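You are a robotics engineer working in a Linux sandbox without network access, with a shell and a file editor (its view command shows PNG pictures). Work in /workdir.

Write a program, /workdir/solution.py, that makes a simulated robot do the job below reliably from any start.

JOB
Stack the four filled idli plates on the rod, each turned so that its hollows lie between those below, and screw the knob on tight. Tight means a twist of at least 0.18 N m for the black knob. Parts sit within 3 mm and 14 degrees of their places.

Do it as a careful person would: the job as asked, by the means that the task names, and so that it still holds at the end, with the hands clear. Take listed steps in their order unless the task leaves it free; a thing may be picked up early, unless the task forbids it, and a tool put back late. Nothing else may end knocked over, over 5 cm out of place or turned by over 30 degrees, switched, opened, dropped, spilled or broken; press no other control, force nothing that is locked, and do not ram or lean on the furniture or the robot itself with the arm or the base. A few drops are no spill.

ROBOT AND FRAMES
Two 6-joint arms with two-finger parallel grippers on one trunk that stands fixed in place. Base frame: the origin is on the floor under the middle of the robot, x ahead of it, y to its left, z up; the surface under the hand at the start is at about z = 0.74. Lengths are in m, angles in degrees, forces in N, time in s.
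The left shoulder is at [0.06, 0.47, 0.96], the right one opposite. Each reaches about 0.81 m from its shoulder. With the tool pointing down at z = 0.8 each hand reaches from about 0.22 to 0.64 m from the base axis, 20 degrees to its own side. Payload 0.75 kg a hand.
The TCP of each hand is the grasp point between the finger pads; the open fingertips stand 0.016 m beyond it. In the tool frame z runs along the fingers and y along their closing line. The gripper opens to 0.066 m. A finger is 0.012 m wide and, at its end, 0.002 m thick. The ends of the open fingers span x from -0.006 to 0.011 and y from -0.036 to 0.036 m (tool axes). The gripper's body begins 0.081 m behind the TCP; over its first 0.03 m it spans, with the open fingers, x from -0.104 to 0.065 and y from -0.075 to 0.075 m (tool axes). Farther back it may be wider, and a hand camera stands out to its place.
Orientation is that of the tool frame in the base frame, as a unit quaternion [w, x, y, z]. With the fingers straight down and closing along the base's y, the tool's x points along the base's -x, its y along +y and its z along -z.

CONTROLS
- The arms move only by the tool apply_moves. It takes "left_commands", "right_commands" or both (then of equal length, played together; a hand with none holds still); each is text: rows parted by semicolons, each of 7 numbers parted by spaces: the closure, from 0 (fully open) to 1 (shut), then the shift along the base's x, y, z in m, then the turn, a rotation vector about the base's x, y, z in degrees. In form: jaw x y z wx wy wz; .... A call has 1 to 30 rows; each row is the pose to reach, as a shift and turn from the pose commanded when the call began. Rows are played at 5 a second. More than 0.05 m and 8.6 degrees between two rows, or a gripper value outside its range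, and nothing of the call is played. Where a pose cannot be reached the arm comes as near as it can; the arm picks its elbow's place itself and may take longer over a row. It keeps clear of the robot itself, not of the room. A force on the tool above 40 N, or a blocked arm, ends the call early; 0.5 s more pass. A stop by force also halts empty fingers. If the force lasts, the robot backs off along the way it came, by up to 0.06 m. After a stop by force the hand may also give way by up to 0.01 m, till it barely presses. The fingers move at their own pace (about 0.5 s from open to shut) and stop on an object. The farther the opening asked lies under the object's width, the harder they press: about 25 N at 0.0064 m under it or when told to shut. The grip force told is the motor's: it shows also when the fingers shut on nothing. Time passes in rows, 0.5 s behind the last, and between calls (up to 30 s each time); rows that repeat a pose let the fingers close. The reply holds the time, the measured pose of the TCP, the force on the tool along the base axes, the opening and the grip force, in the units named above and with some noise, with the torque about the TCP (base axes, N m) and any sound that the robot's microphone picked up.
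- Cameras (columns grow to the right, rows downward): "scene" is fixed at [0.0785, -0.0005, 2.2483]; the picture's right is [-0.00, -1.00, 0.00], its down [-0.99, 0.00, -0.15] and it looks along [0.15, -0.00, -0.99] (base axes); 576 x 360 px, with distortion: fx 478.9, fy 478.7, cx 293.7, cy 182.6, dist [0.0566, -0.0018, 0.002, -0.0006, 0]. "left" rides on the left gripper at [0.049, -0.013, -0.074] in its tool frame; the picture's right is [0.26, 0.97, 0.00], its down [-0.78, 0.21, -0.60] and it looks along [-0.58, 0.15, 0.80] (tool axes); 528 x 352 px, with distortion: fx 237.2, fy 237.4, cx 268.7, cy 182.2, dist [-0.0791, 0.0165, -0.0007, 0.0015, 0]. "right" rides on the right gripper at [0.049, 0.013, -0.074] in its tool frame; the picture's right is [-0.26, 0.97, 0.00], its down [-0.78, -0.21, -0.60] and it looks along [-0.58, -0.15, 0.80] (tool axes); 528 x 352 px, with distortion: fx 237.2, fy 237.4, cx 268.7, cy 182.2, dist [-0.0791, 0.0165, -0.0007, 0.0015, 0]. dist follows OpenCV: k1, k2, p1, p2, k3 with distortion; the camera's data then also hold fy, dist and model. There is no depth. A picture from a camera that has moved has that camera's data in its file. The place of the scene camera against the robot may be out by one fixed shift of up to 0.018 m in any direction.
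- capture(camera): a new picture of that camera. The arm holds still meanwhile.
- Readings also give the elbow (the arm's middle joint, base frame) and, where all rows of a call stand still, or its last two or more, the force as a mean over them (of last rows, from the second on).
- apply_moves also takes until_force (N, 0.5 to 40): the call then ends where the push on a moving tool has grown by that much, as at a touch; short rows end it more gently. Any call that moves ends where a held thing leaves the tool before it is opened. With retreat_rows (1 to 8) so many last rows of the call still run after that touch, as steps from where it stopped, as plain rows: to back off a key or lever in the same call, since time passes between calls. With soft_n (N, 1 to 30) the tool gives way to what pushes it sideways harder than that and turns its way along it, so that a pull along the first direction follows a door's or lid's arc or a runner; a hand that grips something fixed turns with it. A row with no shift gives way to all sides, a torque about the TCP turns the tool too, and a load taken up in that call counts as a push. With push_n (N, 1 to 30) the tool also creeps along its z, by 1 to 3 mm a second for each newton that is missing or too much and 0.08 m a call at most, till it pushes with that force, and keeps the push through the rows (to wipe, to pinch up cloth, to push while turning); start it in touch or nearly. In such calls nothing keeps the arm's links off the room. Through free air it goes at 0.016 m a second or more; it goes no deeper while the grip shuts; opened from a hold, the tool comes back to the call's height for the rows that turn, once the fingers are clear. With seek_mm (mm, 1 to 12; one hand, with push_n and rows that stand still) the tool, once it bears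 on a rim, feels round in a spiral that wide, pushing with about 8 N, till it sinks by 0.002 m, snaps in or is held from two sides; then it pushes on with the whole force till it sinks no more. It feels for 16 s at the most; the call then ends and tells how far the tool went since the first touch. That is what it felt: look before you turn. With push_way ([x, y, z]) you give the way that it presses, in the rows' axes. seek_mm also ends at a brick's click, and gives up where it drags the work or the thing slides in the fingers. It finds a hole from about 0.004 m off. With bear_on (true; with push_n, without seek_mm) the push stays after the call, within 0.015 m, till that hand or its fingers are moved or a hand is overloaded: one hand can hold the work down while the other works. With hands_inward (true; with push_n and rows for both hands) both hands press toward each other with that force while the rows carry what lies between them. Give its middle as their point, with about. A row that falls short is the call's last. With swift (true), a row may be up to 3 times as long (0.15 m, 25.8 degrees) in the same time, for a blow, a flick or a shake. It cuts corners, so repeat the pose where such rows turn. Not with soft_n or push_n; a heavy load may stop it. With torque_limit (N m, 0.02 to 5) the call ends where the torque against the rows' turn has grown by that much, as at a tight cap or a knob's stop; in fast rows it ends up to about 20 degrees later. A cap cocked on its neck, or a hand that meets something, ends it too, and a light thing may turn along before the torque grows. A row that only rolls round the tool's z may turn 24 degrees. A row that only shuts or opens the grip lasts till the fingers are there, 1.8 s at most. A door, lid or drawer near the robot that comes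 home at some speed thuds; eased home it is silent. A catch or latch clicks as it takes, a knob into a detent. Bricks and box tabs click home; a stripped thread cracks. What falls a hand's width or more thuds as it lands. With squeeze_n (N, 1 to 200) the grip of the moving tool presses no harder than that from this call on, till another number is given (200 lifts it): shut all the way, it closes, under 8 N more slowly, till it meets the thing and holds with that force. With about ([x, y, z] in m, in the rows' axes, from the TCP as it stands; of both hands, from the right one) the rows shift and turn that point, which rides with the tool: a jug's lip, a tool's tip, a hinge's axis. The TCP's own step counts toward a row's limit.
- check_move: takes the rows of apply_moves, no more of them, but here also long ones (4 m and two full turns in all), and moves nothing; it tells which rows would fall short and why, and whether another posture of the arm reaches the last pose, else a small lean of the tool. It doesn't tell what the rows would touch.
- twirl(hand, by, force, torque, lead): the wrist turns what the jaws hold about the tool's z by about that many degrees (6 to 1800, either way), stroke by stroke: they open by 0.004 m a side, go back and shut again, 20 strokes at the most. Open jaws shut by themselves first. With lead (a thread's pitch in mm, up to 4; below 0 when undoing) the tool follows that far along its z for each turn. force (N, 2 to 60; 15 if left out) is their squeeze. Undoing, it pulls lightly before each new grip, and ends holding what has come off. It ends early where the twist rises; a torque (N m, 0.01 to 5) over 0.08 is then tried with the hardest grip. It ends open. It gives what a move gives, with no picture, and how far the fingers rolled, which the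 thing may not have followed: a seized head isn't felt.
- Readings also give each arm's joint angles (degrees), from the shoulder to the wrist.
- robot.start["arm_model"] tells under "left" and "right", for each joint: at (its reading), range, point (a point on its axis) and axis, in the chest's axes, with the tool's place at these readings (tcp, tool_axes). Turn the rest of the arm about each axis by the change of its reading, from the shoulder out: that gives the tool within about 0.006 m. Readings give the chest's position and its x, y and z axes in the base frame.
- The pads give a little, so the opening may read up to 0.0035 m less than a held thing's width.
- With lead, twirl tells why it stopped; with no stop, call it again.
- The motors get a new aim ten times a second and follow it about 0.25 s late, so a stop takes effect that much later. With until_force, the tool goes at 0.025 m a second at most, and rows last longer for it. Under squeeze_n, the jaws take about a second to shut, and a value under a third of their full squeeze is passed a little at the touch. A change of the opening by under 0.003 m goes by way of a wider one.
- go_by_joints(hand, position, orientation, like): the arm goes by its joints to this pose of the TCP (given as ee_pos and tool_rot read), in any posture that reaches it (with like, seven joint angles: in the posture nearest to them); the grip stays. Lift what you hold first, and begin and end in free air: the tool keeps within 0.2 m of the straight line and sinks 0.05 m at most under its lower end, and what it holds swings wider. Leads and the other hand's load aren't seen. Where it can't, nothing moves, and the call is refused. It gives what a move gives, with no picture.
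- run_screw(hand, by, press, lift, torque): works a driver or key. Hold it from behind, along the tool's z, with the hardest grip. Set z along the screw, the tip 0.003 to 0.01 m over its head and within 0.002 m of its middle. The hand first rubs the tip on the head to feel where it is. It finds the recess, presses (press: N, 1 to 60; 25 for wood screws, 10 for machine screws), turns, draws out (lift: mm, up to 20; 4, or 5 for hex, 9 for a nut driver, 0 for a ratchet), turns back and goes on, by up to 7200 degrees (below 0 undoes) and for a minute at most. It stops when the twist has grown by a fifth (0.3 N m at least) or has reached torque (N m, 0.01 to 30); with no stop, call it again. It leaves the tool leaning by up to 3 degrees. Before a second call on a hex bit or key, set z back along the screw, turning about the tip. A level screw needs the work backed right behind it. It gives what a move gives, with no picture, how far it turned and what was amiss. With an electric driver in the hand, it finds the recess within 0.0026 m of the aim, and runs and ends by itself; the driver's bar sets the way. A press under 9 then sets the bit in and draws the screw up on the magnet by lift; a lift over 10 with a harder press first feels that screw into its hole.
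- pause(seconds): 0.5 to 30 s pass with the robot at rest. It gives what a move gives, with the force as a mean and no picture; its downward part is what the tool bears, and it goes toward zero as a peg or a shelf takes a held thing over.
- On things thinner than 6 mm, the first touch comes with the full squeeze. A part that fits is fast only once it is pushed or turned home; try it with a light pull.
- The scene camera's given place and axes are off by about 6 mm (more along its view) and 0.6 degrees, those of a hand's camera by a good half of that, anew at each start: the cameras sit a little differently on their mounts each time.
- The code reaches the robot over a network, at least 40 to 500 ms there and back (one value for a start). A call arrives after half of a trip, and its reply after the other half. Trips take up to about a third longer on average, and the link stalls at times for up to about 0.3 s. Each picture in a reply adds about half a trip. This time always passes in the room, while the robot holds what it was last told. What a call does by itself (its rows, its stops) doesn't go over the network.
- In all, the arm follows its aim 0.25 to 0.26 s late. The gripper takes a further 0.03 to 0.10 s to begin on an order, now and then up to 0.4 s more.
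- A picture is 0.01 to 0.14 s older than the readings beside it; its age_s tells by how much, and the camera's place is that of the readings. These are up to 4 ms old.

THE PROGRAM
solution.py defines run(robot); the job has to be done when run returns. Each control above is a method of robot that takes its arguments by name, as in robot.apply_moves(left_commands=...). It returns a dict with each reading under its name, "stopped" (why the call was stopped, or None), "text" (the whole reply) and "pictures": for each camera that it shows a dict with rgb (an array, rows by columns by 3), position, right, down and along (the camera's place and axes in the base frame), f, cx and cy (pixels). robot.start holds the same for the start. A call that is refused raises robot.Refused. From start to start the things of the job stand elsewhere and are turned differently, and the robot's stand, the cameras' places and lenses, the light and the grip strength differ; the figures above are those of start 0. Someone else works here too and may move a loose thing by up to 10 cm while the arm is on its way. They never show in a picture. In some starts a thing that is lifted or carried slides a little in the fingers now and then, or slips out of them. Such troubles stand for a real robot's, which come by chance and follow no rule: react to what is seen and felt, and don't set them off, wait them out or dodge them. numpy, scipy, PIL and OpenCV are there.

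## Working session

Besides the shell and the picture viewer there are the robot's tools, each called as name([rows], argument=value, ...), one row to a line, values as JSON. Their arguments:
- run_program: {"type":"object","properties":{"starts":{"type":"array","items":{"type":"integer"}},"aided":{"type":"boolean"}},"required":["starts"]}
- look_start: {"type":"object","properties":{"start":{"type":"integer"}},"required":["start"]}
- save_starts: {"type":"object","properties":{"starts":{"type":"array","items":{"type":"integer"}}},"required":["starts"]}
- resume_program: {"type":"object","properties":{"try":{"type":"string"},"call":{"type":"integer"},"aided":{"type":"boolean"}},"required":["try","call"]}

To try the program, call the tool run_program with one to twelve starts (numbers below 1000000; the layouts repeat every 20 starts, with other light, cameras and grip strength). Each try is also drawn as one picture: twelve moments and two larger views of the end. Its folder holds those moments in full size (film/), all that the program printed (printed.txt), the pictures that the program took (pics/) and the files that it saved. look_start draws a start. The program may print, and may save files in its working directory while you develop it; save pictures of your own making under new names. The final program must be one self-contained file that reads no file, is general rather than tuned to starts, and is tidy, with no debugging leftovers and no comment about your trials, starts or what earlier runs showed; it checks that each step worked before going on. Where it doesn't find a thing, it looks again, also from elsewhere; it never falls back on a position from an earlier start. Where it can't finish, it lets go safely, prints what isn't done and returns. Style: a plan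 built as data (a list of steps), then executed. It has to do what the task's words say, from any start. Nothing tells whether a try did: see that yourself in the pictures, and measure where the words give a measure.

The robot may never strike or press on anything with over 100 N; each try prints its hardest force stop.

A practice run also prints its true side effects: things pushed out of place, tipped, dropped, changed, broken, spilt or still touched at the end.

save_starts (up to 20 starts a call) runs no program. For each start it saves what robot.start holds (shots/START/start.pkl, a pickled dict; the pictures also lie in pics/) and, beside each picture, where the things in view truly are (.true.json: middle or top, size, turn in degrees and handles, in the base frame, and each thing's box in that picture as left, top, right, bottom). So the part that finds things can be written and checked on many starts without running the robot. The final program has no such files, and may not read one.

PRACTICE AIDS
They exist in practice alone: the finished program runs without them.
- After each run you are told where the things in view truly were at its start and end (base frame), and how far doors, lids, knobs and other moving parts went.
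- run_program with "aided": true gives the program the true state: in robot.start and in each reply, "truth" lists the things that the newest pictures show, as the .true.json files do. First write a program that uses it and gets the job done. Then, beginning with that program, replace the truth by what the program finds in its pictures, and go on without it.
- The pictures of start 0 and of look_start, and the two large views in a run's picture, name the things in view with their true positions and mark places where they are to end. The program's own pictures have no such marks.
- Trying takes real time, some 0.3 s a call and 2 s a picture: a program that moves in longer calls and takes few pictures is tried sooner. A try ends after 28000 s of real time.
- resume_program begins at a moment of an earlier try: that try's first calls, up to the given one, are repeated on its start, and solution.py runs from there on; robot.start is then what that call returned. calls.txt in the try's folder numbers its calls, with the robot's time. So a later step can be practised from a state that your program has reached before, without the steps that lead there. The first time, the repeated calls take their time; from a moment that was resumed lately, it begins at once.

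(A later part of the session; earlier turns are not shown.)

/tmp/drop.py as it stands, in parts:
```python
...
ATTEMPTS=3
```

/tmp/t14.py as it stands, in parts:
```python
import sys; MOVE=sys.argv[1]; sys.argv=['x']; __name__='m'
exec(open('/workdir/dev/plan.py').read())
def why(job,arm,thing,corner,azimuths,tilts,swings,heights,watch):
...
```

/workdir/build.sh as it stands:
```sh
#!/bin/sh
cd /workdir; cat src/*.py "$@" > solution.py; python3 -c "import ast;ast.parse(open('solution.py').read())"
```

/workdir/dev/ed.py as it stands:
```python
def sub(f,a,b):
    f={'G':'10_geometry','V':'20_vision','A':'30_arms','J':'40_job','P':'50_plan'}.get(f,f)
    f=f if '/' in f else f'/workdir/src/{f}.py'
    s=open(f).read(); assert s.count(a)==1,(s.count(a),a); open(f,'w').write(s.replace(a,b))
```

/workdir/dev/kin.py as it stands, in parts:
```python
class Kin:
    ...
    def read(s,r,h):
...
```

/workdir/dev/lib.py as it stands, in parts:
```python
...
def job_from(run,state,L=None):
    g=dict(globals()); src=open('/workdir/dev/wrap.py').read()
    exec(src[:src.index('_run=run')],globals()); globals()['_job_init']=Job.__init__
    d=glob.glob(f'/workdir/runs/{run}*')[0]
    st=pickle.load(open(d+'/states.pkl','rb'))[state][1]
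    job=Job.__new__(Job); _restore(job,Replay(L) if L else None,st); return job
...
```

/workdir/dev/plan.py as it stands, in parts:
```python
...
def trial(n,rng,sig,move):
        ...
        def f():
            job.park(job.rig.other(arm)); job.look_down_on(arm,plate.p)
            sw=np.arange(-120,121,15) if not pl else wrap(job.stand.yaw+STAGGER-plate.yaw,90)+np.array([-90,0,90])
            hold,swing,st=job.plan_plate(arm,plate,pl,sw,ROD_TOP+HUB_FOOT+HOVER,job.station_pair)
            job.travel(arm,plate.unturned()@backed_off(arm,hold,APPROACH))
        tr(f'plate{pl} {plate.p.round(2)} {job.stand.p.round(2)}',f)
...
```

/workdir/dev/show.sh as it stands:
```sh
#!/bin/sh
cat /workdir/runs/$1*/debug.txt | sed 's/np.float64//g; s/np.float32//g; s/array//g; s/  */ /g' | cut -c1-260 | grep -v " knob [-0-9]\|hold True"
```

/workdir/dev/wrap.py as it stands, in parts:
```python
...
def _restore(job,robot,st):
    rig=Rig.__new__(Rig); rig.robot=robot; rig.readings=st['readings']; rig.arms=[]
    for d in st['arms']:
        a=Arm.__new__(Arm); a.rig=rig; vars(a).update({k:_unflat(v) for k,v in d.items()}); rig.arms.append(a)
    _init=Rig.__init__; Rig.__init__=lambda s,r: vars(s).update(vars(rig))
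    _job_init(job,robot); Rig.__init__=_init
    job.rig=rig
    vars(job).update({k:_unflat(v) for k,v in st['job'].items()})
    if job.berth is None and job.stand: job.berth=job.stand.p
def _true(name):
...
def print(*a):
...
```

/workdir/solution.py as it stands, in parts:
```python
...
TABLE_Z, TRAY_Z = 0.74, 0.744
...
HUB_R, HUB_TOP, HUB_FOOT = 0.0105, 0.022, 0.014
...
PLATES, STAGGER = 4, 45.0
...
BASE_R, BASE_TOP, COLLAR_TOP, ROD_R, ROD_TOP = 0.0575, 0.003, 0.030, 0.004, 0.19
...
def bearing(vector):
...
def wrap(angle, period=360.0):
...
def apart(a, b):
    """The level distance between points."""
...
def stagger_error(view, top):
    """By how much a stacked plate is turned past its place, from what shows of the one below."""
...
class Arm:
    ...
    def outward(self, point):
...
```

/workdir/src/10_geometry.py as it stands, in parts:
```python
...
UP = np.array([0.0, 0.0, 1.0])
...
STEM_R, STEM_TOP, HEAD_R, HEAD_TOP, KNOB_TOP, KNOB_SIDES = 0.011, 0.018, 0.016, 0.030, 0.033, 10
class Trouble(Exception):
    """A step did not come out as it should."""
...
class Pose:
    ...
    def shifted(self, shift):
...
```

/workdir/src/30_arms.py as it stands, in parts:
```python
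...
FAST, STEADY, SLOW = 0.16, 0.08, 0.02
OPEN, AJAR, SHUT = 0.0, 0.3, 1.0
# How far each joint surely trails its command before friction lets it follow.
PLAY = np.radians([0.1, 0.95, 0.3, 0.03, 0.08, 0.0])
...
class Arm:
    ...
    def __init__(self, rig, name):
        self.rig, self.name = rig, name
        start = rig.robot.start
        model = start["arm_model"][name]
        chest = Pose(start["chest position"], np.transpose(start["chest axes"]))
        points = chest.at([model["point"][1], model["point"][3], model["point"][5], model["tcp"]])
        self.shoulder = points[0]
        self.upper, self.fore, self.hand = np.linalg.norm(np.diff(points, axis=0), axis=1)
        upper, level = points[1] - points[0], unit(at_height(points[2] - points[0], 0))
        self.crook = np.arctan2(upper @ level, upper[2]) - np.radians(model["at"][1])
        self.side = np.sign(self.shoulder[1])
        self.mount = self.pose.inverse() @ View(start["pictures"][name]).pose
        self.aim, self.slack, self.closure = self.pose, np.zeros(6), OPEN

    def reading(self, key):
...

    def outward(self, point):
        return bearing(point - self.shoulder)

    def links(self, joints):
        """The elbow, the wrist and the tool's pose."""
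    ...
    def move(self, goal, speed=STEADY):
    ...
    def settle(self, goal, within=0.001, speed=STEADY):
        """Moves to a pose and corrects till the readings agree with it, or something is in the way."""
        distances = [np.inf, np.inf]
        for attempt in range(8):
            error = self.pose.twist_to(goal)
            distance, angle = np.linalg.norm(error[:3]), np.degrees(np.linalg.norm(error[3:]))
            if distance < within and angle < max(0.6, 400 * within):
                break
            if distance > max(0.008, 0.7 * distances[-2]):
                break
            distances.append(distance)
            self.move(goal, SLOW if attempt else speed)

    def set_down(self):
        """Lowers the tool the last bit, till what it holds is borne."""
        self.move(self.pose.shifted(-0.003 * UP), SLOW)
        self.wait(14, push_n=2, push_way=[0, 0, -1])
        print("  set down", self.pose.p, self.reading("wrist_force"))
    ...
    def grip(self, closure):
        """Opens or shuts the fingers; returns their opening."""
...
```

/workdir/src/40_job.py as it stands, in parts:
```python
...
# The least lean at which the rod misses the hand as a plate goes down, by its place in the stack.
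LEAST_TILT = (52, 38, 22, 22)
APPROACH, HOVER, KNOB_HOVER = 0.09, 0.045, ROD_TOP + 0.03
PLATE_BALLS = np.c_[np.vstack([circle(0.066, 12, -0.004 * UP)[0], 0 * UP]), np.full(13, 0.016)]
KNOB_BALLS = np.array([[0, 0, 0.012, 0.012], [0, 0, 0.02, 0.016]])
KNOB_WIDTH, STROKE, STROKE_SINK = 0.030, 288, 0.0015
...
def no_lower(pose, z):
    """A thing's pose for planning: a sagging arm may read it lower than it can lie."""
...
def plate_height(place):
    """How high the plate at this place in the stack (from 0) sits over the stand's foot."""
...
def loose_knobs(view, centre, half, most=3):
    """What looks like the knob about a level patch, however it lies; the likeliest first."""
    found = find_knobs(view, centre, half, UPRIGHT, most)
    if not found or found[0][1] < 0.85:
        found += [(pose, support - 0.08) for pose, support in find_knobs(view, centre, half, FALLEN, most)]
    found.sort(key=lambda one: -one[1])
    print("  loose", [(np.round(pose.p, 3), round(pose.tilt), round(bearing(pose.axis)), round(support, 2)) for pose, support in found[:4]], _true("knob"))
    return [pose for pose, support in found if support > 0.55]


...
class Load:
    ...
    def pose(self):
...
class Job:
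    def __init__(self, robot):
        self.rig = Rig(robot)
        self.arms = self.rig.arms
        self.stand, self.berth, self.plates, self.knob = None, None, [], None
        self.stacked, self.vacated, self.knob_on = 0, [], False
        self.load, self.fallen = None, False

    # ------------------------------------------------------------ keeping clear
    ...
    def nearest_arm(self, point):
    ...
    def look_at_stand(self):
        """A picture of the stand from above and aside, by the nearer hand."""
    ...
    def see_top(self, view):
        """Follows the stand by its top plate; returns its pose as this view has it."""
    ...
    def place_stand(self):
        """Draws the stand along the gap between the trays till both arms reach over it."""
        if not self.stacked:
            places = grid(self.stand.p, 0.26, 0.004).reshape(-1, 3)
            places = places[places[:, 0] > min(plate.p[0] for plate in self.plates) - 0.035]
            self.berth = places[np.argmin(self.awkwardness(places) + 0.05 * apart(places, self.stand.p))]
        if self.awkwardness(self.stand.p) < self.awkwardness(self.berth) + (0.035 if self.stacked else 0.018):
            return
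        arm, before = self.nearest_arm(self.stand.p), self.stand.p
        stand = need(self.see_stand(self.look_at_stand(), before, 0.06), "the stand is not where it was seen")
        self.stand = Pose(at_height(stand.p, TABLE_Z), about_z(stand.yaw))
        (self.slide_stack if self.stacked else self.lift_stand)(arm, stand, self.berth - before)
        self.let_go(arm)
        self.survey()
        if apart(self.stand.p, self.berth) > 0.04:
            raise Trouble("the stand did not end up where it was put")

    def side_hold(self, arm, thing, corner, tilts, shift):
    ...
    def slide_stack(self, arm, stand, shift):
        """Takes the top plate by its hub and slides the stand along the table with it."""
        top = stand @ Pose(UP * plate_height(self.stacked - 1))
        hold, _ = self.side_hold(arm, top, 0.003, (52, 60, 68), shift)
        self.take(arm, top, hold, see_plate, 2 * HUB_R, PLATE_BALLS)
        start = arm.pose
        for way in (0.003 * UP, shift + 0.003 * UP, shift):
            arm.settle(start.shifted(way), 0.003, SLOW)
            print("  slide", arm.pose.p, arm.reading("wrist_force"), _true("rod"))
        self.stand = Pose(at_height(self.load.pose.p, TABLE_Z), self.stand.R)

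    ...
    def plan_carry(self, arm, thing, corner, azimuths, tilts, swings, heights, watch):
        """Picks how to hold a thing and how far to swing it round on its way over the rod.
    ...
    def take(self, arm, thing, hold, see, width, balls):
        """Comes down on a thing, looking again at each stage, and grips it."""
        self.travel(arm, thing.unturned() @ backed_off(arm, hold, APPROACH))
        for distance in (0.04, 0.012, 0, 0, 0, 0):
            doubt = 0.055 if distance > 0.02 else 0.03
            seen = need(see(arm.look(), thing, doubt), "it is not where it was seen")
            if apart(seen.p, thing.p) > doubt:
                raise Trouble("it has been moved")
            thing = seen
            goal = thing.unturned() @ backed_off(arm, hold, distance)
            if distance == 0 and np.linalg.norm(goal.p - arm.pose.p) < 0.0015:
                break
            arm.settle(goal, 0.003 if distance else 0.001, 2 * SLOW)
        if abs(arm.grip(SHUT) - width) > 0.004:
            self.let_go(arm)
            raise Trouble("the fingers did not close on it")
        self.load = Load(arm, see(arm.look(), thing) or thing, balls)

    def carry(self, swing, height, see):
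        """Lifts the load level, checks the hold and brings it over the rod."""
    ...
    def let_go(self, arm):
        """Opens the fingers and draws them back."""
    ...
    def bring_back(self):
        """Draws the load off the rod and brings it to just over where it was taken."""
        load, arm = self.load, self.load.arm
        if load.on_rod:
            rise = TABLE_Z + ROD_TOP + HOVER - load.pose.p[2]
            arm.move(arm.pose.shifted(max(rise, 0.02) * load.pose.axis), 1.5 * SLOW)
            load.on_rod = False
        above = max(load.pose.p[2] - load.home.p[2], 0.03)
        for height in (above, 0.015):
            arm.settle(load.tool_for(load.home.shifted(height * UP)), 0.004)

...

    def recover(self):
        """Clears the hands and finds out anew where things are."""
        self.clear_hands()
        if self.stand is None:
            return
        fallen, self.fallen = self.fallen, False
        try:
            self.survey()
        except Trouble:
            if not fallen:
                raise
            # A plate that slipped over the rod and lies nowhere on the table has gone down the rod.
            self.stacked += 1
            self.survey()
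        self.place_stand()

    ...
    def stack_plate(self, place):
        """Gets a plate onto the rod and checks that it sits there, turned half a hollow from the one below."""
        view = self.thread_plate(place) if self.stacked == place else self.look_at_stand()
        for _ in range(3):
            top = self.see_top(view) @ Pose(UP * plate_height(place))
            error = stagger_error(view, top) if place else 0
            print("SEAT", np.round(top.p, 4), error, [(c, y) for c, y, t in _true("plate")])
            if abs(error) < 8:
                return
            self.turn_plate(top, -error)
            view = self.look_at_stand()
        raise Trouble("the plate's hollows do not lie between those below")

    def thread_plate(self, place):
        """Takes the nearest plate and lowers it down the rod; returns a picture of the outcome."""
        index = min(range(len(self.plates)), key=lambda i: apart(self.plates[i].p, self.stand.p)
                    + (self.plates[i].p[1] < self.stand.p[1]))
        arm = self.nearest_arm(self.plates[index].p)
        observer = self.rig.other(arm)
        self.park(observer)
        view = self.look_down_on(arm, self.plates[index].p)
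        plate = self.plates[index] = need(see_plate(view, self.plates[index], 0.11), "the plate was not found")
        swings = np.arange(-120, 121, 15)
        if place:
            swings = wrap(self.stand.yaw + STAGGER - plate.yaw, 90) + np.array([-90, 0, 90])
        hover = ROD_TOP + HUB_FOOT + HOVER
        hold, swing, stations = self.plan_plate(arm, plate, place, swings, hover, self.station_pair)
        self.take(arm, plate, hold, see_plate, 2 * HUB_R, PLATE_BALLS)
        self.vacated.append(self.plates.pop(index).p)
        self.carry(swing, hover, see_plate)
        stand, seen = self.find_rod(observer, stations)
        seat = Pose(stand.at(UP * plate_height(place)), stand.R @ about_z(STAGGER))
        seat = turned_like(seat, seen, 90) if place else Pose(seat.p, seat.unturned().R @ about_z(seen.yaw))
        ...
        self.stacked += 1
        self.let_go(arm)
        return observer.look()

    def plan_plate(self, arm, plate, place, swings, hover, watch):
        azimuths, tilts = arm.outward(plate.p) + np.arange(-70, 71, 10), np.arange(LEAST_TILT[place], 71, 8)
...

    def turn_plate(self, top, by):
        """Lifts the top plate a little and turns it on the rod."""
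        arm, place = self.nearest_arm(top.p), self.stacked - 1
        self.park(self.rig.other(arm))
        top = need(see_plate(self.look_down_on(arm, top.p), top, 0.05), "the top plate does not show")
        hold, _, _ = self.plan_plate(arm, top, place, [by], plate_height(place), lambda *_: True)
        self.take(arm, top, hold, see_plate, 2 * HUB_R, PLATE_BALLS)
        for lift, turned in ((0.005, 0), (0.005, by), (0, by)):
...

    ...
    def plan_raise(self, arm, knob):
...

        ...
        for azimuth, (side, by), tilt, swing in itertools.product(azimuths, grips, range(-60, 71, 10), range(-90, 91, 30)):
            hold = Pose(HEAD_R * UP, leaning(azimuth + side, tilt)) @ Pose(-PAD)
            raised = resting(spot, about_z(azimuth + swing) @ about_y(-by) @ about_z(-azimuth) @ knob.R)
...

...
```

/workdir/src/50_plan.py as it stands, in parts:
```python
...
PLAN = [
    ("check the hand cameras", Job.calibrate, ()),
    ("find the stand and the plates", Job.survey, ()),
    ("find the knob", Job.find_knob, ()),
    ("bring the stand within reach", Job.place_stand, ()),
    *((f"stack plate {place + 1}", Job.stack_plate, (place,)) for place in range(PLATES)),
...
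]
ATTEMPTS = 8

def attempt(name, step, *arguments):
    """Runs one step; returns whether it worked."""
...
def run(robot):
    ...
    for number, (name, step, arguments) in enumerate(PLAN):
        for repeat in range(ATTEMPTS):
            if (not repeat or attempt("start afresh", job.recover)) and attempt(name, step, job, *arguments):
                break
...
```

```bash
cd /workdir; cat > /tmp/e8.py <<'EOF'
exec(open('/workdir/dev/ed.py').read())
sub('A','''        """Moves to a pose and corrects till the readings agree with it, or something is in the way."""
''','''        """Moves to a pose and corrects till the readings agree; returns whether it came to bear on something."""
''')
sub('A','''            self.move(goal, SLOW if attempt else speed)
''','''            self.move(goal, SLOW if attempt else speed)
            if self.reading("wrist_force")[2] > BEARING_FORCE:
                self.move(self.pose.shifted(0.002 * UP), SLOW)
                return True
        return False
''')
sub('A','''# How far each joint surely''','''# An upward force that the joints' friction cannot account for.
BEARING_FORCE = 15
# How far each joint surely''')
sub('J','''            arm.settle(goal, 0.003 if distance else 0.001, 2 * SLOW)
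        if abs(arm.grip(SHUT) - width) > 0.004:
            self.let_go(arm)
''','''            if arm.settle(goal, 0.003 if distance else 0.001, 2 * SLOW):
                if distance or np.linalg.norm(goal.p - arm.pose.p) > 0.008:
                    raise Trouble("something is in the fingers' way")
                break
        if abs(arm.grip(SHUT) - width) > 0.004:
''')
sub('J','''Pose(HEAD_R * UP, leaning''','''Pose((HEAD_R + 0.003) * UP, leaning''')
EOF
python3 /tmp/e8.py
cat > dev/mess.py <<'EOF'

def _mess_turn(self,place):
    top=self.see_top(self.look_at_stand())@Pose(UP*plate_height(place))
    self.turn_plate(top,-25 if place%2 else 30); _print('turned',_true('plate'))
def _mess_slide(self,dx):
    if getattr(self,'_did',None)==(self.stacked,self.knob_on): return
    self._did=(self.stacked,self.knob_on)
    arm=self.nearest_arm(self.stand.p); stand=self.see_top(self.look_at_stand())
    self.slide_stack(arm,stand,np.array([dx,0,0])); self.let_go(arm); _print('slid',_true('rod'))
    raise Trouble('slid on purpose')
_P=[]
for _s in PLAN:
    _P.append(_s)
    if _s[0] in('stack plate 2','stack plate 4'):
        _P+=[('mess '+_s[0],_mess_turn,_s[2]),('again '+_s[0],_s[1],_s[2])]
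    if _s[0] in('stack plate 1','stack plate 3','set the knob on the rod'): _P.append(('slide '+_s[0],_mess_slide,(0.08,)))
PLAN[:]=_P
EOF
./build.sh dev/mess.py dev/wrap.py
```

```text
(no output)
```

run_program(starts=[22,25], aided=true)

```text
start 22: the program ran to its end; ended at 1525 s after 831 calls; force stops 0; side effects: none; picture: runs/029_start22/film.png
truly, at the start (base frame, m): idli stand rod middle [0.475, 0.062, 0.835], turned -92.0 degrees; idli plate middle [0.386, 0.495, 0.762], turned 95.0 degrees; idli plate middle [0.369, 0.295, 0.762], turned 117.0 degrees; idli plate middle [0.421, -0.138, 0.762], turned 144.0 degrees; idli plate middle [0.392, -0.336, 0.762], turned 102.0 degrees; black knob middle [0.335, -0.227, 0.76], turned 81.0 degrees; long brown tray middle [0.407, -0.237, 0.746], turned -99.0 degrees; long green tray middle [0.378, 0.395, 0.746], turned -95.0 degrees
truly, at the end (base frame, m): idli stand rod middle [0.386, 0.079, 0.835], turned -109.0 degrees; idli plate middle [0.385, 0.079, 0.824], turned 119.0 degrees; idli plate middle [0.385, 0.078, 0.788], turned -16.0 degrees; idli plate middle [0.385, 0.079, 0.86], turned 160.0 degrees; idli plate middle [0.385, 0.079, 0.896], turned -167.0 degrees; black knob middle [0.386, 0.079, 0.93], turned -6.0 degrees; long green tray middle [0.378, 0.395, 0.746], turned -95.0 degrees; long brown tray middle [0.407, -0.237, 0.746], turned -99.0 degrees
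slid [([0.466, 0.073, 0.835], -99.0, 0)]
[139] Could not slide stack plate 1: slid on purpose.
turned [([0.384, 0.074, 0.824], 97.0, 0), ([0.383, 0.074, 0.788], -8.0, 0), ([0.421, -0.138, 0.762], 144.0, 0), ([0.392, -0.336, 0.762], 102.0, 0)]
slid [([0.465, 0.07, 0.835], -100.0, 0)]
[402] Could not slide stack plate 3: slid on purpose.
turned [([0.384, 0.074, 0.824], 131.0, 0), ([0.384, 0.073, 0.788], -5.0, 0), ([0.384, 0.074, 0.86], 172.0, 0), ([0.384, 0.073, 0.896], -170.0, 0)]
slid [([0.463, 0.072, 0.835], -103.0, 0)]
[641] Could not slide set the knob on the rod: slid on purpose.
[803] Could not look the work over: the top plate has turned.
[807] Could not look the work over: the top plate has turned.
[811] Could not look the work over: the top plate has turned.
[815] Could not look the work over: the top plate has turned.
[819] Could not look the work over: the top plate has turned.
[823] Could not look the work over: the top plate has turned.
[827] Could not look the work over: the top plate has turned.
[831] Could not look the work over: the top plate has turned.
[831] Not done: look the work over.

start 25: the program ran to its end; ended at 1267 s after 773 calls; force stops 0; side effects: none; picture: runs/029_start25/film.png
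truly, at the start (base frame, m): idli stand rod middle [0.423, 0.001, 0.835], turned -104.0 degrees; idli plate middle [0.33, 0.426, 0.762], turned 103.0 degrees; idli plate middle [0.339, 0.226, 0.762], turned 125.0 degrees; idli plate middle [0.394, -0.23, 0.762], turned 153.0 degrees; idli plate middle [0.394, -0.43, 0.762], turned 111.0 degrees; black knob middle [0.322, -0.33, 0.76], turned 90.0 degrees; long brown tray middle [0.394, -0.33, 0.746], turned -90.0 degrees; long green tray middle [0.334, 0.326, 0.746], turned -87.0 degrees
truly, at the end (base frame, m): idli stand rod middle [0.356, -0.052, 0.835], turned -131.0 degrees; idli plate middle [0.356, -0.052, 0.824], turned 67.0 degrees; idli plate middle [0.356, -0.052, 0.788], turned 113.0 degrees; idli plate middle [0.356, -0.052, 0.86], turned -164.0 degrees; idli plate middle [0.356, -0.052, 0.896], turned 65.0 degrees; black knob middle [0.356, -0.052, 0.93], turned 102.0 degrees; long green tray middle [0.334, 0.326, 0.746], turned -87.0 degrees; long brown tray middle [0.394, -0.33, 0.746], turned -90.0 degrees
slid [([0.441, -0.062, 0.835], -108.0, 0)]
[138] Could not slide stack plate 1: slid on purpose.
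turned [([0.359, -0.049, 0.824], 67.0, 0), ([0.358, -0.048, 0.788], 134.0, 0), ([0.394, -0.23, 0.762], 153.0, 0), ([0.394, -0.43, 0.762], 111.0, 0)]
slid [([0.435, -0.048, 0.835], -105.0, 0)]
[369] Could not slide stack plate 3: slid on purpose.
[425] Could not stack plate 4: the right arm was stopped: stopped in row 8 (right hand): the held thing left the tool; the commanded pose is
turned [([0.36, -0.053, 0.824], 93.0, 0), ([0.36, -0.053, 0.788], 140.0, 0), ([0.36, -0.054, 0.86], -137.0, 0), ([0.36, -0.053, 0.896], 55.0, 0)]
[546] Could not set the knob on the rod: it is not where it was seen.
slid [([0.441, -0.051, 0.835], -105.0, 0)]
[633] Could not slide set the knob on the rod: slid on purpose.
[773] Done: the plates are stacked and the knob is tight.
```

```bash
cd /workdir; dev/show.sh 029 | grep "==\|Could\|slide\|SEAT\|stopped\|FINAL" | cut -c1-170
```

```text
[0] == check the hand cameras 0.0
[8] == find the stand and the plates 19.8
[13] == bring the stand within reach 31.8
[37] == stack plate 1 81.8
[111] SEAT [0.3938 0.0625 0.7711] 0 [([0.386, 0.495, 0.762], 95.0), ([0.387, 0.074, 0.788], -3.0), ([0.421, -0.138, 0.762], 144.0), ([0.392, -0.336, 0.762], 102.0)]
[111] == slide stack plate 1 205.8
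[134] slide [0.3899 0.0839 0.8079] [7.1, -5.2, -6.2] [([0.386, 0.074, 0.835], -96.0, 0)]
[135] slide [0.4691 0.0818 0.8113] [-13.0, 5.7, 3.0] [([0.464, 0.073, 0.835], -99.0, 0)]
[136] slide [0.4703 0.0822 0.8077] [-12.0, 5.0, 5.5] [([0.465, 0.073, 0.835], -99.0, 0)]
[139] Could not slide stack plate 1: slid on purpose.
[163] slide [0.4694 0.0838 0.8065] [6.9, -6.1, -3.2] [([0.465, 0.074, 0.835], -99.0, 0)]
[166] slide [0.3872 0.0858 0.8107] [-4.7, 5.2, 3.9] [([0.385, 0.076, 0.835], -100.0, 0)]
[167] slide [0.3864 0.0848 0.8052] [-6.2, 7.2, 5.0] [([0.384, 0.075, 0.835], -100.0, 0)]
[173] == slide stack plate 1 330.4
[173] == stack plate 2 330.4
[244] SEAT [0.3907 0.0668 0.8067] 1.5 [([0.384, 0.075, 0.824], 127.0), ([0.384, 0.075, 0.788], -8.0), ([0.421, -0.138, 0.762], 144.0), ([0.392, -0.336, 0.762], 102.0)]
[244] == mess stack plate 2 445.1
[281] == again stack plate 2 511.1
[283] SEAT [0.3812 0.0678 0.8248] -31.5 [([0.384, 0.074, 0.824], 97.0), ([0.383, 0.074, 0.788], -8.0), ([0.421, -0.138, 0.762], 144.0), ([0.392, -0.336, 0.762], 102.0)]
[311] SEAT [0.3801 0.0634 0.8253] 0.0 [([0.383, 0.07, 0.824], 128.0), ([0.383, 0.07, 0.788], -8.0), ([0.421, -0.138, 0.762], 144.0), ([0.392, -0.336, 0.762], 102.0)]
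[311] == stack plate 3 563.1
[378] SEAT [0.3895 0.0626 0.8634] 3.0 [([0.384, 0.07, 0.824], 129.0), ([0.384, 0.069, 0.788], -7.0), ([0.385, 0.07, 0.86], 176.0), ([0.392, -0.336, 0.762], 102.0)]
[378] == slide stack plate 3 670.1
[397] slide [0.3895 0.0798 0.8794] [4.8, -4.0, -6.1] [([0.385, 0.07, 0.835], -100.0, 0)]
[399] slide [0.47 0.0793 0.8809] [-14.7, 5.0, 1.4] [([0.465, 0.07, 0.835], -100.0, 0)]
[399] slide [0.47 0.0793 0.8809] [-14.7, 5.0, 1.4] [([0.465, 0.07, 0.835], -100.0, 0)]
[402] Could not slide stack plate 3: slid on purpose.
[423] slide [0.4689 0.0803 0.8807] [3.1, -4.2, -1.5] [([0.466, 0.07, 0.835], -100.0, 0)]
[425] slide [0.3873 0.0844 0.8832] [9.2, -5.6, -5.9] [([0.384, 0.075, 0.835], -97.0, 0)]
[425] slide [0.3873 0.0844 0.8832] [9.2, -5.6, -5.9] [([0.384, 0.075, 0.835], -97.0, 0)]
[430] == slide stack plate 3 774.3
[430] == stack plate 4 774.3
[495] SEAT [0.3893 0.0681 0.8997] -1.5 [([0.384, 0.073, 0.824], 131.0), ([0.384, 0.073, 0.788], -5.0), ([0.384, 0.073, 0.86], 172.0), ([0.385, 0.073, 0.896], -144.0)]
[495] == mess stack plate 4 884.2
[523] == again stack plate 4 931.5
[525] SEAT [0.3824 0.0683 0.8983] -27.0 [([0.384, 0.074, 0.824], 131.0), ([0.384, 0.073, 0.788], -5.0), ([0.384, 0.074, 0.86], 172.0), ([0.384, 0.073, 0.896], -170.0)]
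[551] SEAT [0.3834 0.0691 0.8977] 0.0 [([0.384, 0.073, 0.824], 131.0), ([0.385, 0.072, 0.788], -5.0), ([0.385, 0.073, 0.86], 172.0), ([0.385, 0.073, 0.896], -142.0)]
[551] == set the knob on the rod 972.7
[620] == slide set the knob on the rod 1078.1
[636] slide [0.3892 0.0806 0.9156] [0.9, -2.4, -8.0] [([0.385, 0.073, 0.835], -97.0, 0)]
[638] slide [0.4682 0.0795 0.9178] [-13.2, 4.4, -2.0] [([0.463, 0.072, 0.835], -103.0, 0)]
[638] slide [0.4682 0.0795 0.9178] [-13.2, 4.4, -2.0] [([0.463, 0.072, 0.835], -103.0, 0)]
[641] Could not slide set the knob on the rod: slid on purpose.
[667] slide [0.4677 0.0816 0.9186] [2.0, -1.9, -2.8] [([0.464, 0.073, 0.835], -103.0, 0)]
[676] slide [0.3883 0.0828 0.924 ] [0.1, 1.1, 9.7] [([0.385, 0.072, 0.835], -87.0, 0)]
[678] slide [0.3886 0.0825 0.9236] [-0.3, -0.7, 12.2] [([0.385, 0.072, 0.835], -87.0, 0)]
[683] == slide set the knob on the rod 1194.9
[683] == screw the knob tight 1194.9
[757] stopped: stopped in row 13 (left hand): the torque grew by the amount asked; the commanded pose is now the measured one
[800] == look the work over 1457.5
[802] FINAL 0.4 -13.5
[803] Could not look the work over: the top plate has turned.
[804] == look the work over 1464.2
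[806] FINAL 0.2 -13.5
[807] Could not look the work over: the top plate has turned.
[808] == look the work over 1472.8
[810] FINAL 0.5 -13.5
[811] Could not look the work over: the top plate has turned.
[812] == look the work over 1481.5
[814] FINAL 0.3 -13.5
[815] Could not look the work over: the top plate has turned.
[816] == look the work over 1489.9
[818] FINAL 0.4 -13.5
[819] Could not look the work over: the top plate has turned.
[820] == look the work over 1498.4
[822] FINAL 0.3 -13.5
[823] Could not look the work over: the top plate has turned.
[824] == look the work over 1507.2
[826] FINAL 0.5 -13.5
[827] Could not look the work over: the top plate has turned.
[828] == look the work over 1515.9
[830] FINAL 0.6 -13.5
[831] Could not look the work over: the top plate has turned.
[0] == check the hand cameras 0.0
[8] == find the stand and the plates 18.1
[13] == bring the stand within reach 28.5
[37] == stack plate 1 76.8
[106] SEAT [ 0.3548 -0.0546 0.7944] 0 [([0.33, 0.426, 0.762], 103.0), ([0.36, -0.062, 0.788], 139.0), ([0.394, -0.23, 0.762], 153.0), ([0.394, -0.43, 0.762], 111.0)]
[106] == slide stack plate 1 170.9
[132] slide [ 0.3707 -0.0687 0.8119] [7.1, 4.8, -5.8] [([0.36, -0.062, 0.835], -107.0, 0)]
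[134] slide [ 0.4505 -0.0692 0.8147] [-10.7, -5.4, 3.2] [([0.441, -0.062, 0.835], -108.0, 0)]
[135] slide [ 0.4514 -0.0697 0.8122] [-5.4, -3.1, 4.2] [([0.441, -0.062, 0.835], -108.0, 0)]
[138] Could not slide stack plate 1: slid on purpose.
[160] slide [ 0.4468 -0.0775 0.8043] [6.1, 7.8, -7.2] [([0.441, -0.064, 0.835], -108.0, 0)]
[162] slide [ 0.3676 -0.0668 0.805 ] [5.2, 8.6, -12.1] [([0.361, -0.054, 0.835], -110.0, 0)]
[162] slide [ 0.3676 -0.0668 0.805 ] [5.2, 8.6, -12.1] [([0.361, -0.054, 0.835], -110.0, 0)]
[167] == slide stack plate 1 275.8
[167] == stack plate 2 275.8
[228] SEAT [ 0.3538 -0.0442 0.8305] -1.5 [([0.358, -0.051, 0.824], 89.0), ([0.358, -0.05, 0.788], 134.0), ([0.394, -0.23, 0.762], 153.0), ([0.394, -0.43, 0.762], 111.0)]
[228] == mess stack plate 2 366.0
[258] == again stack plate 2 411.2
[260] SEAT [ 0.3517 -0.0509 0.819 ] -21.0 [([0.359, -0.049, 0.824], 67.0), ([0.358, -0.048, 0.788], 134.0), ([0.394, -0.23, 0.762], 153.0), ([0.394, -0.43, 0.762], 111.0)
[290] SEAT [ 0.3491 -0.05 0.8194] -1.5 [([0.356, -0.048, 0.824], 87.0), ([0.356, -0.048, 0.788], 134.0), ([0.394, -0.23, 0.762], 153.0), ([0.394, -0.43, 0.762], 111.0)]
[290] == stack plate 3 458.6
[339] SEAT [ 0.3507 -0.0379 0.8462] 0.0 [([0.355, -0.049, 0.824], 87.0), ([0.355, -0.049, 0.788], 134.0), ([0.355, -0.05, 0.86], -138.0), ([0.394, -0.43, 0.762], 111.0)]
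[339] == slide stack plate 3 529.2
[364] slide [ 0.364 -0.0569 0.883 ] [1.5, 4.1, -4.1] [([0.355, -0.049, 0.835], -110.0, 0)]
[366] slide [ 0.4441 -0.056 0.8857] [-10.8, -4.5, 2.2] [([0.435, -0.048, 0.835], -105.0, 0)]
[366] slide [ 0.4441 -0.056 0.8857] [-10.8, -4.5, 2.2] [([0.435, -0.048, 0.835], -105.0, 0)]
[369] Could not slide stack plate 3: slid on purpose.
[399] slide [ 0.4405 -0.062 0.8812] [5.2, 10.2, -9.0] [([0.435, -0.049, 0.835], -105.0, 0)]
[403] slide [ 0.3663 -0.0648 0.8779] [-1.3, -8.9, 1.8] [([0.362, -0.052, 0.835], -104.0, 0)]
[403] slide [ 0.3663 -0.0648 0.8779] [-1.3, -8.9, 1.8] [([0.362, -0.052, 0.835], -104.0, 0)]
[408] == slide stack plate 3 635.3
[408] == stack plate 4 635.3
[425] stopped: stopped in row 8 (right hand): the held thing left the tool; the commanded pose is now the measured one
[425] Could not stack plate 4: the right arm was stopped: stopped in row 8 (right hand): the held thing left the tool; the commanded pose is now the measured one.
[430] == stack plate 4 671.4
[484] SEAT [ 0.3557 -0.0439 0.8825] 0.0 [([0.36, -0.053, 0.824], 93.0), ([0.36, -0.053, 0.788], 140.0), ([0.36, -0.054, 0.86], -137.0), ([0.36, -0.054, 0.896], 88.0)]
[484] == mess stack plate 4 750.2
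[511] == again stack plate 4 787.4
[513] SEAT [ 0.3559 -0.0547 0.8922] -34.5 [([0.36, -0.053, 0.824], 93.0), ([0.36, -0.053, 0.788], 140.0), ([0.36, -0.054, 0.86], -137.0), ([0.36, -0.053, 0.896], 55.0)]
[539] SEAT [ 0.3563 -0.0566 0.8916] -4.5 [([0.36, -0.053, 0.824], 93.0), ([0.36, -0.053, 0.788], 140.0), ([0.36, -0.054, 0.86], -137.0), ([0.36, -0.054, 0.896], 83.0)]
[539] == set the knob on the rod 826.4
[546] Could not set the knob on the rod: it is not where it was seen.
[551] == set the knob on the rod 856.6
[609] == slide set the knob on the rod 936.7
[627] slide [ 0.3673 -0.0603 0.92 ] [1.9, 3.3, -8.9] [([0.36, -0.054, 0.835], -104.0, 0)]
[629] slide [ 0.4472 -0.0577 0.9236] [-14.9, -4.0, 1.2] [([0.439, -0.05, 0.835], -105.0, 0)]
[630] slide [ 0.4484 -0.0592 0.9202] [-1.0, 3.4, 3.8] [([0.441, -0.051, 0.835], -105.0, 0)]
[633] Could not slide set the knob on the rod: slid on purpose.
[655] slide [ 0.4442 -0.0652 0.9106] [4.2, 9.6, -2.3] [([0.44, -0.052, 0.835], -105.0, 0)]
[657] slide [ 0.3678 -0.0652 0.9143] [5.9, 7.7, -4.9] [([0.365, -0.053, 0.835], -109.0, 0)]
[659] slide [ 0.3657 -0.0648 0.9105] [-1.0, -8.0, 1.2] [([0.363, -0.052, 0.835], -109.0, 0)]
[664] == slide set the knob on the rod 1028.0
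[664] == screw the knob tight 1028.0
[729] stopped: stopped in row 15 (right hand): the torque grew by the amount asked; the commanded pose is now the measured one
[770] == look the work over 1260.1
[772] FINAL 0.3 3.0
```

```bash
cd /workdir; cat > /tmp/e9.py <<'EOF'
exec(open('/workdir/dev/ed.py').read())
sub('J','''        if apart(self.stand.p, self.berth) > 0.04:
            raise Trouble("the stand did not end up where it was put")
''','''        if self.stacked:
            self.check_stagger(self.look_at_stand())
        if apart(self.stand.p, self.berth) > 0.04:
            raise Trouble("the stand did not end up where it was put")
''')
sub('J','''        """Gets a plate onto the rod and checks that it sits there, turned half a hollow from the one below."""
        view = self.thread_plate(place) if self.stacked == place else self.look_at_stand()
        for _ in range(3):
            top = self.see_top(view) @ Pose(UP * plate_height(place))
            error = stagger_error(view, top) if place else 0
''','''        """Gets a plate onto the rod, unless it is there already, and checks it."""
        self.check_stagger(self.thread_plate(place) if self.stacked == place else self.look_at_stand())

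    def check_stagger(self, view):
        """Sees to it that the top plate's hollows lie between those of the plate below."""
        for _ in range(3):
            top = self.see_top(view) @ Pose(UP * plate_height(self.stacked - 1))
            error = stagger_error(view, top) if self.stacked > 1 else 0
''')
sub('J','''        hold, _, _ = self.plan_plate(arm, top, place, [by], plate_height(place), lambda *_: True)
''','''        hold, _, _ = self.plan_carry(arm, top, 0.003, arm.outward(top.p) + np.arange(-70, 71, 10), SIDE_TILTS, [by],
                                     [plate_height(self.stacked - 1)], lambda *_: True)
''')
sub('J','''        arm, place = self.nearest_arm(top.p), self.stacked - 1
''','''        arm = self.nearest_arm(top.p)
''')
sub('J','''(52, 60, 68), shift)''','''SIDE_TILTS, shift)''')
sub('J','''LEAST_TILT = (52, 38, 22, 22)
''','''LEAST_TILT = (52, 38, 22, 22)
# The leans at which the fingers take a hub from the side, clear of the rod and the knob.
SIDE_TILTS = (52, 60, 68)
''')
sub('J','''        swings = np.arange(-120, 121, 15)
        if place:
            swings = wrap(self.stand.yaw + STAGGER - plate.yaw, 90) + np.array([-90, 0, 90])
        hover = ROD_TOP + HUB_FOOT + HOVER
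        hold, swing, stations = self.plan_plate(arm, plate, place, swings, hover, self.station_pair)
''','''        hold, swing, stations = self.plan_plate(arm, plate, place)
''')
sub('J','''self.carry(swing, hover, see_plate)''','''self.carry(swing, PLATE_HOVER, see_plate)''')
s=open('/workdir/src/40_job.py').read()
a=s.index('    def plan_plate('); b=s.index('    def turn_plate(')
s=s[:a]+'''    def plan_plate(self, arm, plate, place):
        azimuths, tilts = arm.outward(plate.p) + np.arange(-70, 71, 10), np.arange(LEAST_TILT[place], 71, 8)
        swings = np.arange(-120, 121, 15)
        if place:
            swings = wrap(self.stand.yaw + STAGGER - plate.yaw, 90) + np.array([-90, 0, 90])
        return self.plan_carry(arm, no_lower(plate, TRAY_Z + HUB_FOOT), 0.003, azimuths, tilts, swings,
                               (PLATE_HOVER, plate_height(place)), self.station_pair)

'''+s[b:]
open('/workdir/src/40_job.py','w').write(s)
sub('J','''APPROACH, HOVER, KNOB_HOVER = 0.09, 0.045, ROD_TOP + 0.03
''','''APPROACH, PLATE_HOVER, KNOB_HOVER = 0.09, ROD_TOP + HUB_FOOT + 0.045, ROD_TOP + 0.03
''')
sub('J','''rise = TABLE_Z + ROD_TOP + HOVER - load''','''rise = TABLE_Z + ROD_TOP + 0.045 - load''')
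sub('/workdir/dev/plan.py','''            sw=np.arange(-120,121,15) if not pl else wrap(job.stand.yaw+STAGGER-plate.yaw,90)+np.array([-90,0,90])
            hold,swing,st=job.plan_plate(arm,plate,pl,sw,ROD_TOP+HUB_FOOT+HOVER,job.station_pair)
''','''            hold,swing,st=job.plan_plate(arm,plate,pl)
''')
sub('J','''    print("  loose", [(np.round(pose.p, 3), round(pose.tilt), round(bearing(pose.axis)), round(support, 2)) for pose, support in found[:4]], _true("knob"))''','''    print("  loose", [(np.round(pose.p, 3), round(pose.tilt), round(bearing(pose.axis)), round(float(support), 2)) for pose, support in found[:2]], _true("knob"))''')
EOF
python3 /tmp/e9.py
cat > build.sh <<'EOF'
#!/bin/sh
# with arguments: a development build; without: the final program, stripped of the development prints
cd /workdir
if [ $# -gt 0 ]; then cat src/*.py "$@" > solution.py
else { cat src/[1-4]*.py | grep -v '^ *print('; cat src/5*.py; } > solution.py; fi
python3 -c "import ast;ast.parse(open('solution.py').read())"
EOF
./build.sh && python3 -m pyflakes solution.py 2>&1 | head; ./build.sh dev/wrap.py; (time python3 /tmp/t14.py plate > /tmp/o1) 2>&1 | grep real & python3 /tmp/t14.py stand > /tmp/o2; wait; grep -v screw /tmp/o1; echo; grep -c screw /tmp/o2;  grep -v screw /tmp/o2 | grep -v "^   " | head -40
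```

```text
python3.13: No module named pyflakes
real	2m40.714s
     {'aside': 110, 'clear': 6, 'room p1 j11': 20, 'room p1 j5': 17, 'room p0 j11': 11, 'room p0 j5': 7, 'room p4 j4': 2, 'room p3 j4': 2, 'room p4 j11': 1, 'room p4 j5': 1, 'room p0 j8': 24, 'path': 12, 'room p1 j7': 4, 'room p1 j3': 4, 'room p1 j9': 2, 'room p1 j10': 2} -0.0054 -1
1 plate1 [0.27 0.5  0.76] [0.4  0.05 0.74] the left arm finds no way to carry it to the rod
     {'aside': 120, 'room p4 j4': 5, 'room p1 j11': 16, 'room p1 j5': 17, 'room p0 j11': 9, 'clear': 6, 'room p0 j5': 12, 'path': 8, 'room p0 j8': 19, 'room p1 j7': 3, 'room p1 j3': 2, 'room p1 j9': 2, 'room p1 j10': 2, 'room p4 j11': 2, 'room p4 j5': 2} -0.0054 -1
5 plate1 [0.28 0.42 0.76] [0.37 0.06 0.74] the left arm finds no way to carry it to the rod
     {'aside': 120, 'clear': 7, 'room p4 j4': 3, 'room p4 j11': 6, 'room p1 j11': 14, 'room p1 j5': 16, 'room p0 j11': 9, 'room p3 j2': 1, 'room p0 j5': 12, 'path': 9, 'room p0 j8': 19, 'room p1 j7': 3, 'room p1 j3': 4, 'room p1 j10': 2} 0.006 -1
5 plate1 [0.28 0.43 0.76] [ 0.34 -0.05  0.74] the left arm finds no way to carry it to the rod
     {'aside': 105, 'clear': 6, 'room p1 j11': 24, 'room p1 j5': 16, 'room p0 j11': 14, 'room p3 j2': 2, 'room p0 j5': 10, 'room p4 j4': 2, 'room p4 j5': 4, 'room p0 j8': 20, 'path': 10, 'room p1 j7': 4, 'room p1 j9': 4, 'room p1 j3': 2, 'room p1 j10': 2} -0.0048 -1
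9 plate1 [0.27 0.45 0.76] [ 0.33 -0.06  0.74] the left arm finds no way to carry it to the rod
     {'clear': 6, 'aside': 120, 'room p1 j11': 23, 'room p1 j5': 20, 'room p0 j11': 11, 'room p0 j5': 12, 'path': 8, 'room p4 j11': 5, 'room p0 j8': 11, 'room p4 j5': 5, 'room p1 j9': 3, 'room p1 j10': 1} -0.0002 -1
13 plate1 [0.27 0.52 0.76] [0.22 0.14 0.74] the left arm finds no way to carry it to the rod
     {'aside': 168, 'clear': 20, 'room p1 j11': 16, 'room p1 j5': 19, 'room p0 j11': 17, 'room p0 j5': 10, 'path': 19, 'room p4 j4': 2, 'room p3 j4': 2, 'room p4 j5': 2, 'room p0 j8': 21, 'room p1 j8': 3, 'room p1 j7': 8, 'room p1 j3': 2, 'room p1 j9': 2, 'room p1 j10': 2, 'room p2 j10': 2} -0.0088 -1
     {'aside': 235, 'clear': 92, 'room p1 j11': 18, 'path': 20, 'room p1 j4': 20, 'room p0 j8': 20, 'room p1 j5': 20} 0.0067 -2
14 plate3 [ 0.25 -0.47  0.76] [ 0.41 -0.04  0.74] the right arm finds no way to carry it to the rod
14 knob [ 0.26 -0.38  0.73] [ 0.37 -0.1   0.74] the right arm finds no way to carry it to the rod
     {'aside': 100, 'room p1 j11': 15, 'room p1 j5': 16, 'room p0 j11': 30, 'room p0 j5': 20, 'room p1 j8': 17, 'room p4 j11': 6, 'room p0 j8': 1, 'room p1 j7': 7, 'room p1 j9': 2, 'room p1 j3': 2, 'room p2 j10': 4, 'path': 4, 'room p4 j4': 1} -99 0
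18 plate1 [0.23 0.48 0.76] [0.36 0.07 0.74] the left arm finds no way to carry it to the rod

24
3 knob [ 0.43 -0.22  0.76] [0.5  0.12 0.74] the right arm finds no way to carry it to the rod
13 knob [ 0.29 -0.13  0.75] [0.35 0.17 0.74] the right arm finds no way to carry it to the rod
14 knob [ 0.25 -0.39  0.73] [ 0.44 -0.1   0.74] the right arm finds no way to carry it to the rod
17 knob [ 0.36 -0.32  0.74] [0.47 0.12 0.74] the right arm finds no way to carry it to the rod
```

```bash
cd /workdir; cat > /tmp/e10.py <<'EOF'
exec(open('/workdir/dev/ed.py').read())
sub('A','''    def outward(self, point):
        return bearing(point - self.shoulder)
''','''    def outward(self, point):
        """The azimuth from which the arm prefers to come at a point."""
        return bearing(point - self.shoulder) + self.veer
''')
sub('A','''        self.side = np.sign(self.shoulder[1])
''','''        self.side, self.veer = np.sign(self.shoulder[1]), 0
''')
sub('J','''    def recover(self):
''','''    def prepare(self, setbacks):
        """Gets ready for an attempt at a step; after repeated setbacks it comes at things from other sides."""
        self.setbacks = setbacks
        for arm in self.arms:
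            arm.veer = (0, 0, 20, -20)[setbacks % 4]
        if setbacks:
            self.recover()

    def recover(self):
''')
sub('J','''        self.load, self.fallen = None, False
''','''        self.load, self.fallen, self.setbacks = None, False, 0
''')
sub('J','''        """Takes the nearest plate and lowers it down the rod; returns a picture of the outcome."""
        index = min(range(len(self.plates)), key=lambda i: apart(self.plates[i].p, self.stand.p)
                    + (self.plates[i].p[1] < self.stand.p[1]))
''','''        """Takes a plate and lowers it down the rod; returns a picture of the outcome."""
        self.plates.sort(key=lambda plate: (plate.p[1] < self.stand.p[1], apart(plate.p, self.stand.p)))
        index = self.setbacks // 3 % len(self.plates)
''')
sub('P','''            if (not repeat or attempt("start afresh", job.recover)) and attempt(name, step, job, *arguments):''','''            if attempt("get ready", job.prepare, setbacks) and attempt(name, step, job, *arguments):''')
sub('P','''for repeat in range(ATTEMPTS)''','''for setbacks in range(ATTEMPTS)''')
sub('P','''ATTEMPTS = 8''','''ATTEMPTS = 9''')
sub('/workdir/dev/wrap.py','''a.rig=rig; vars(a)''','''a.rig=rig; a.veer=0; vars(a)''')
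EOF
python3 /tmp/e10.py; ./build.sh dev/wrap.py
```

```text
(no output)
```

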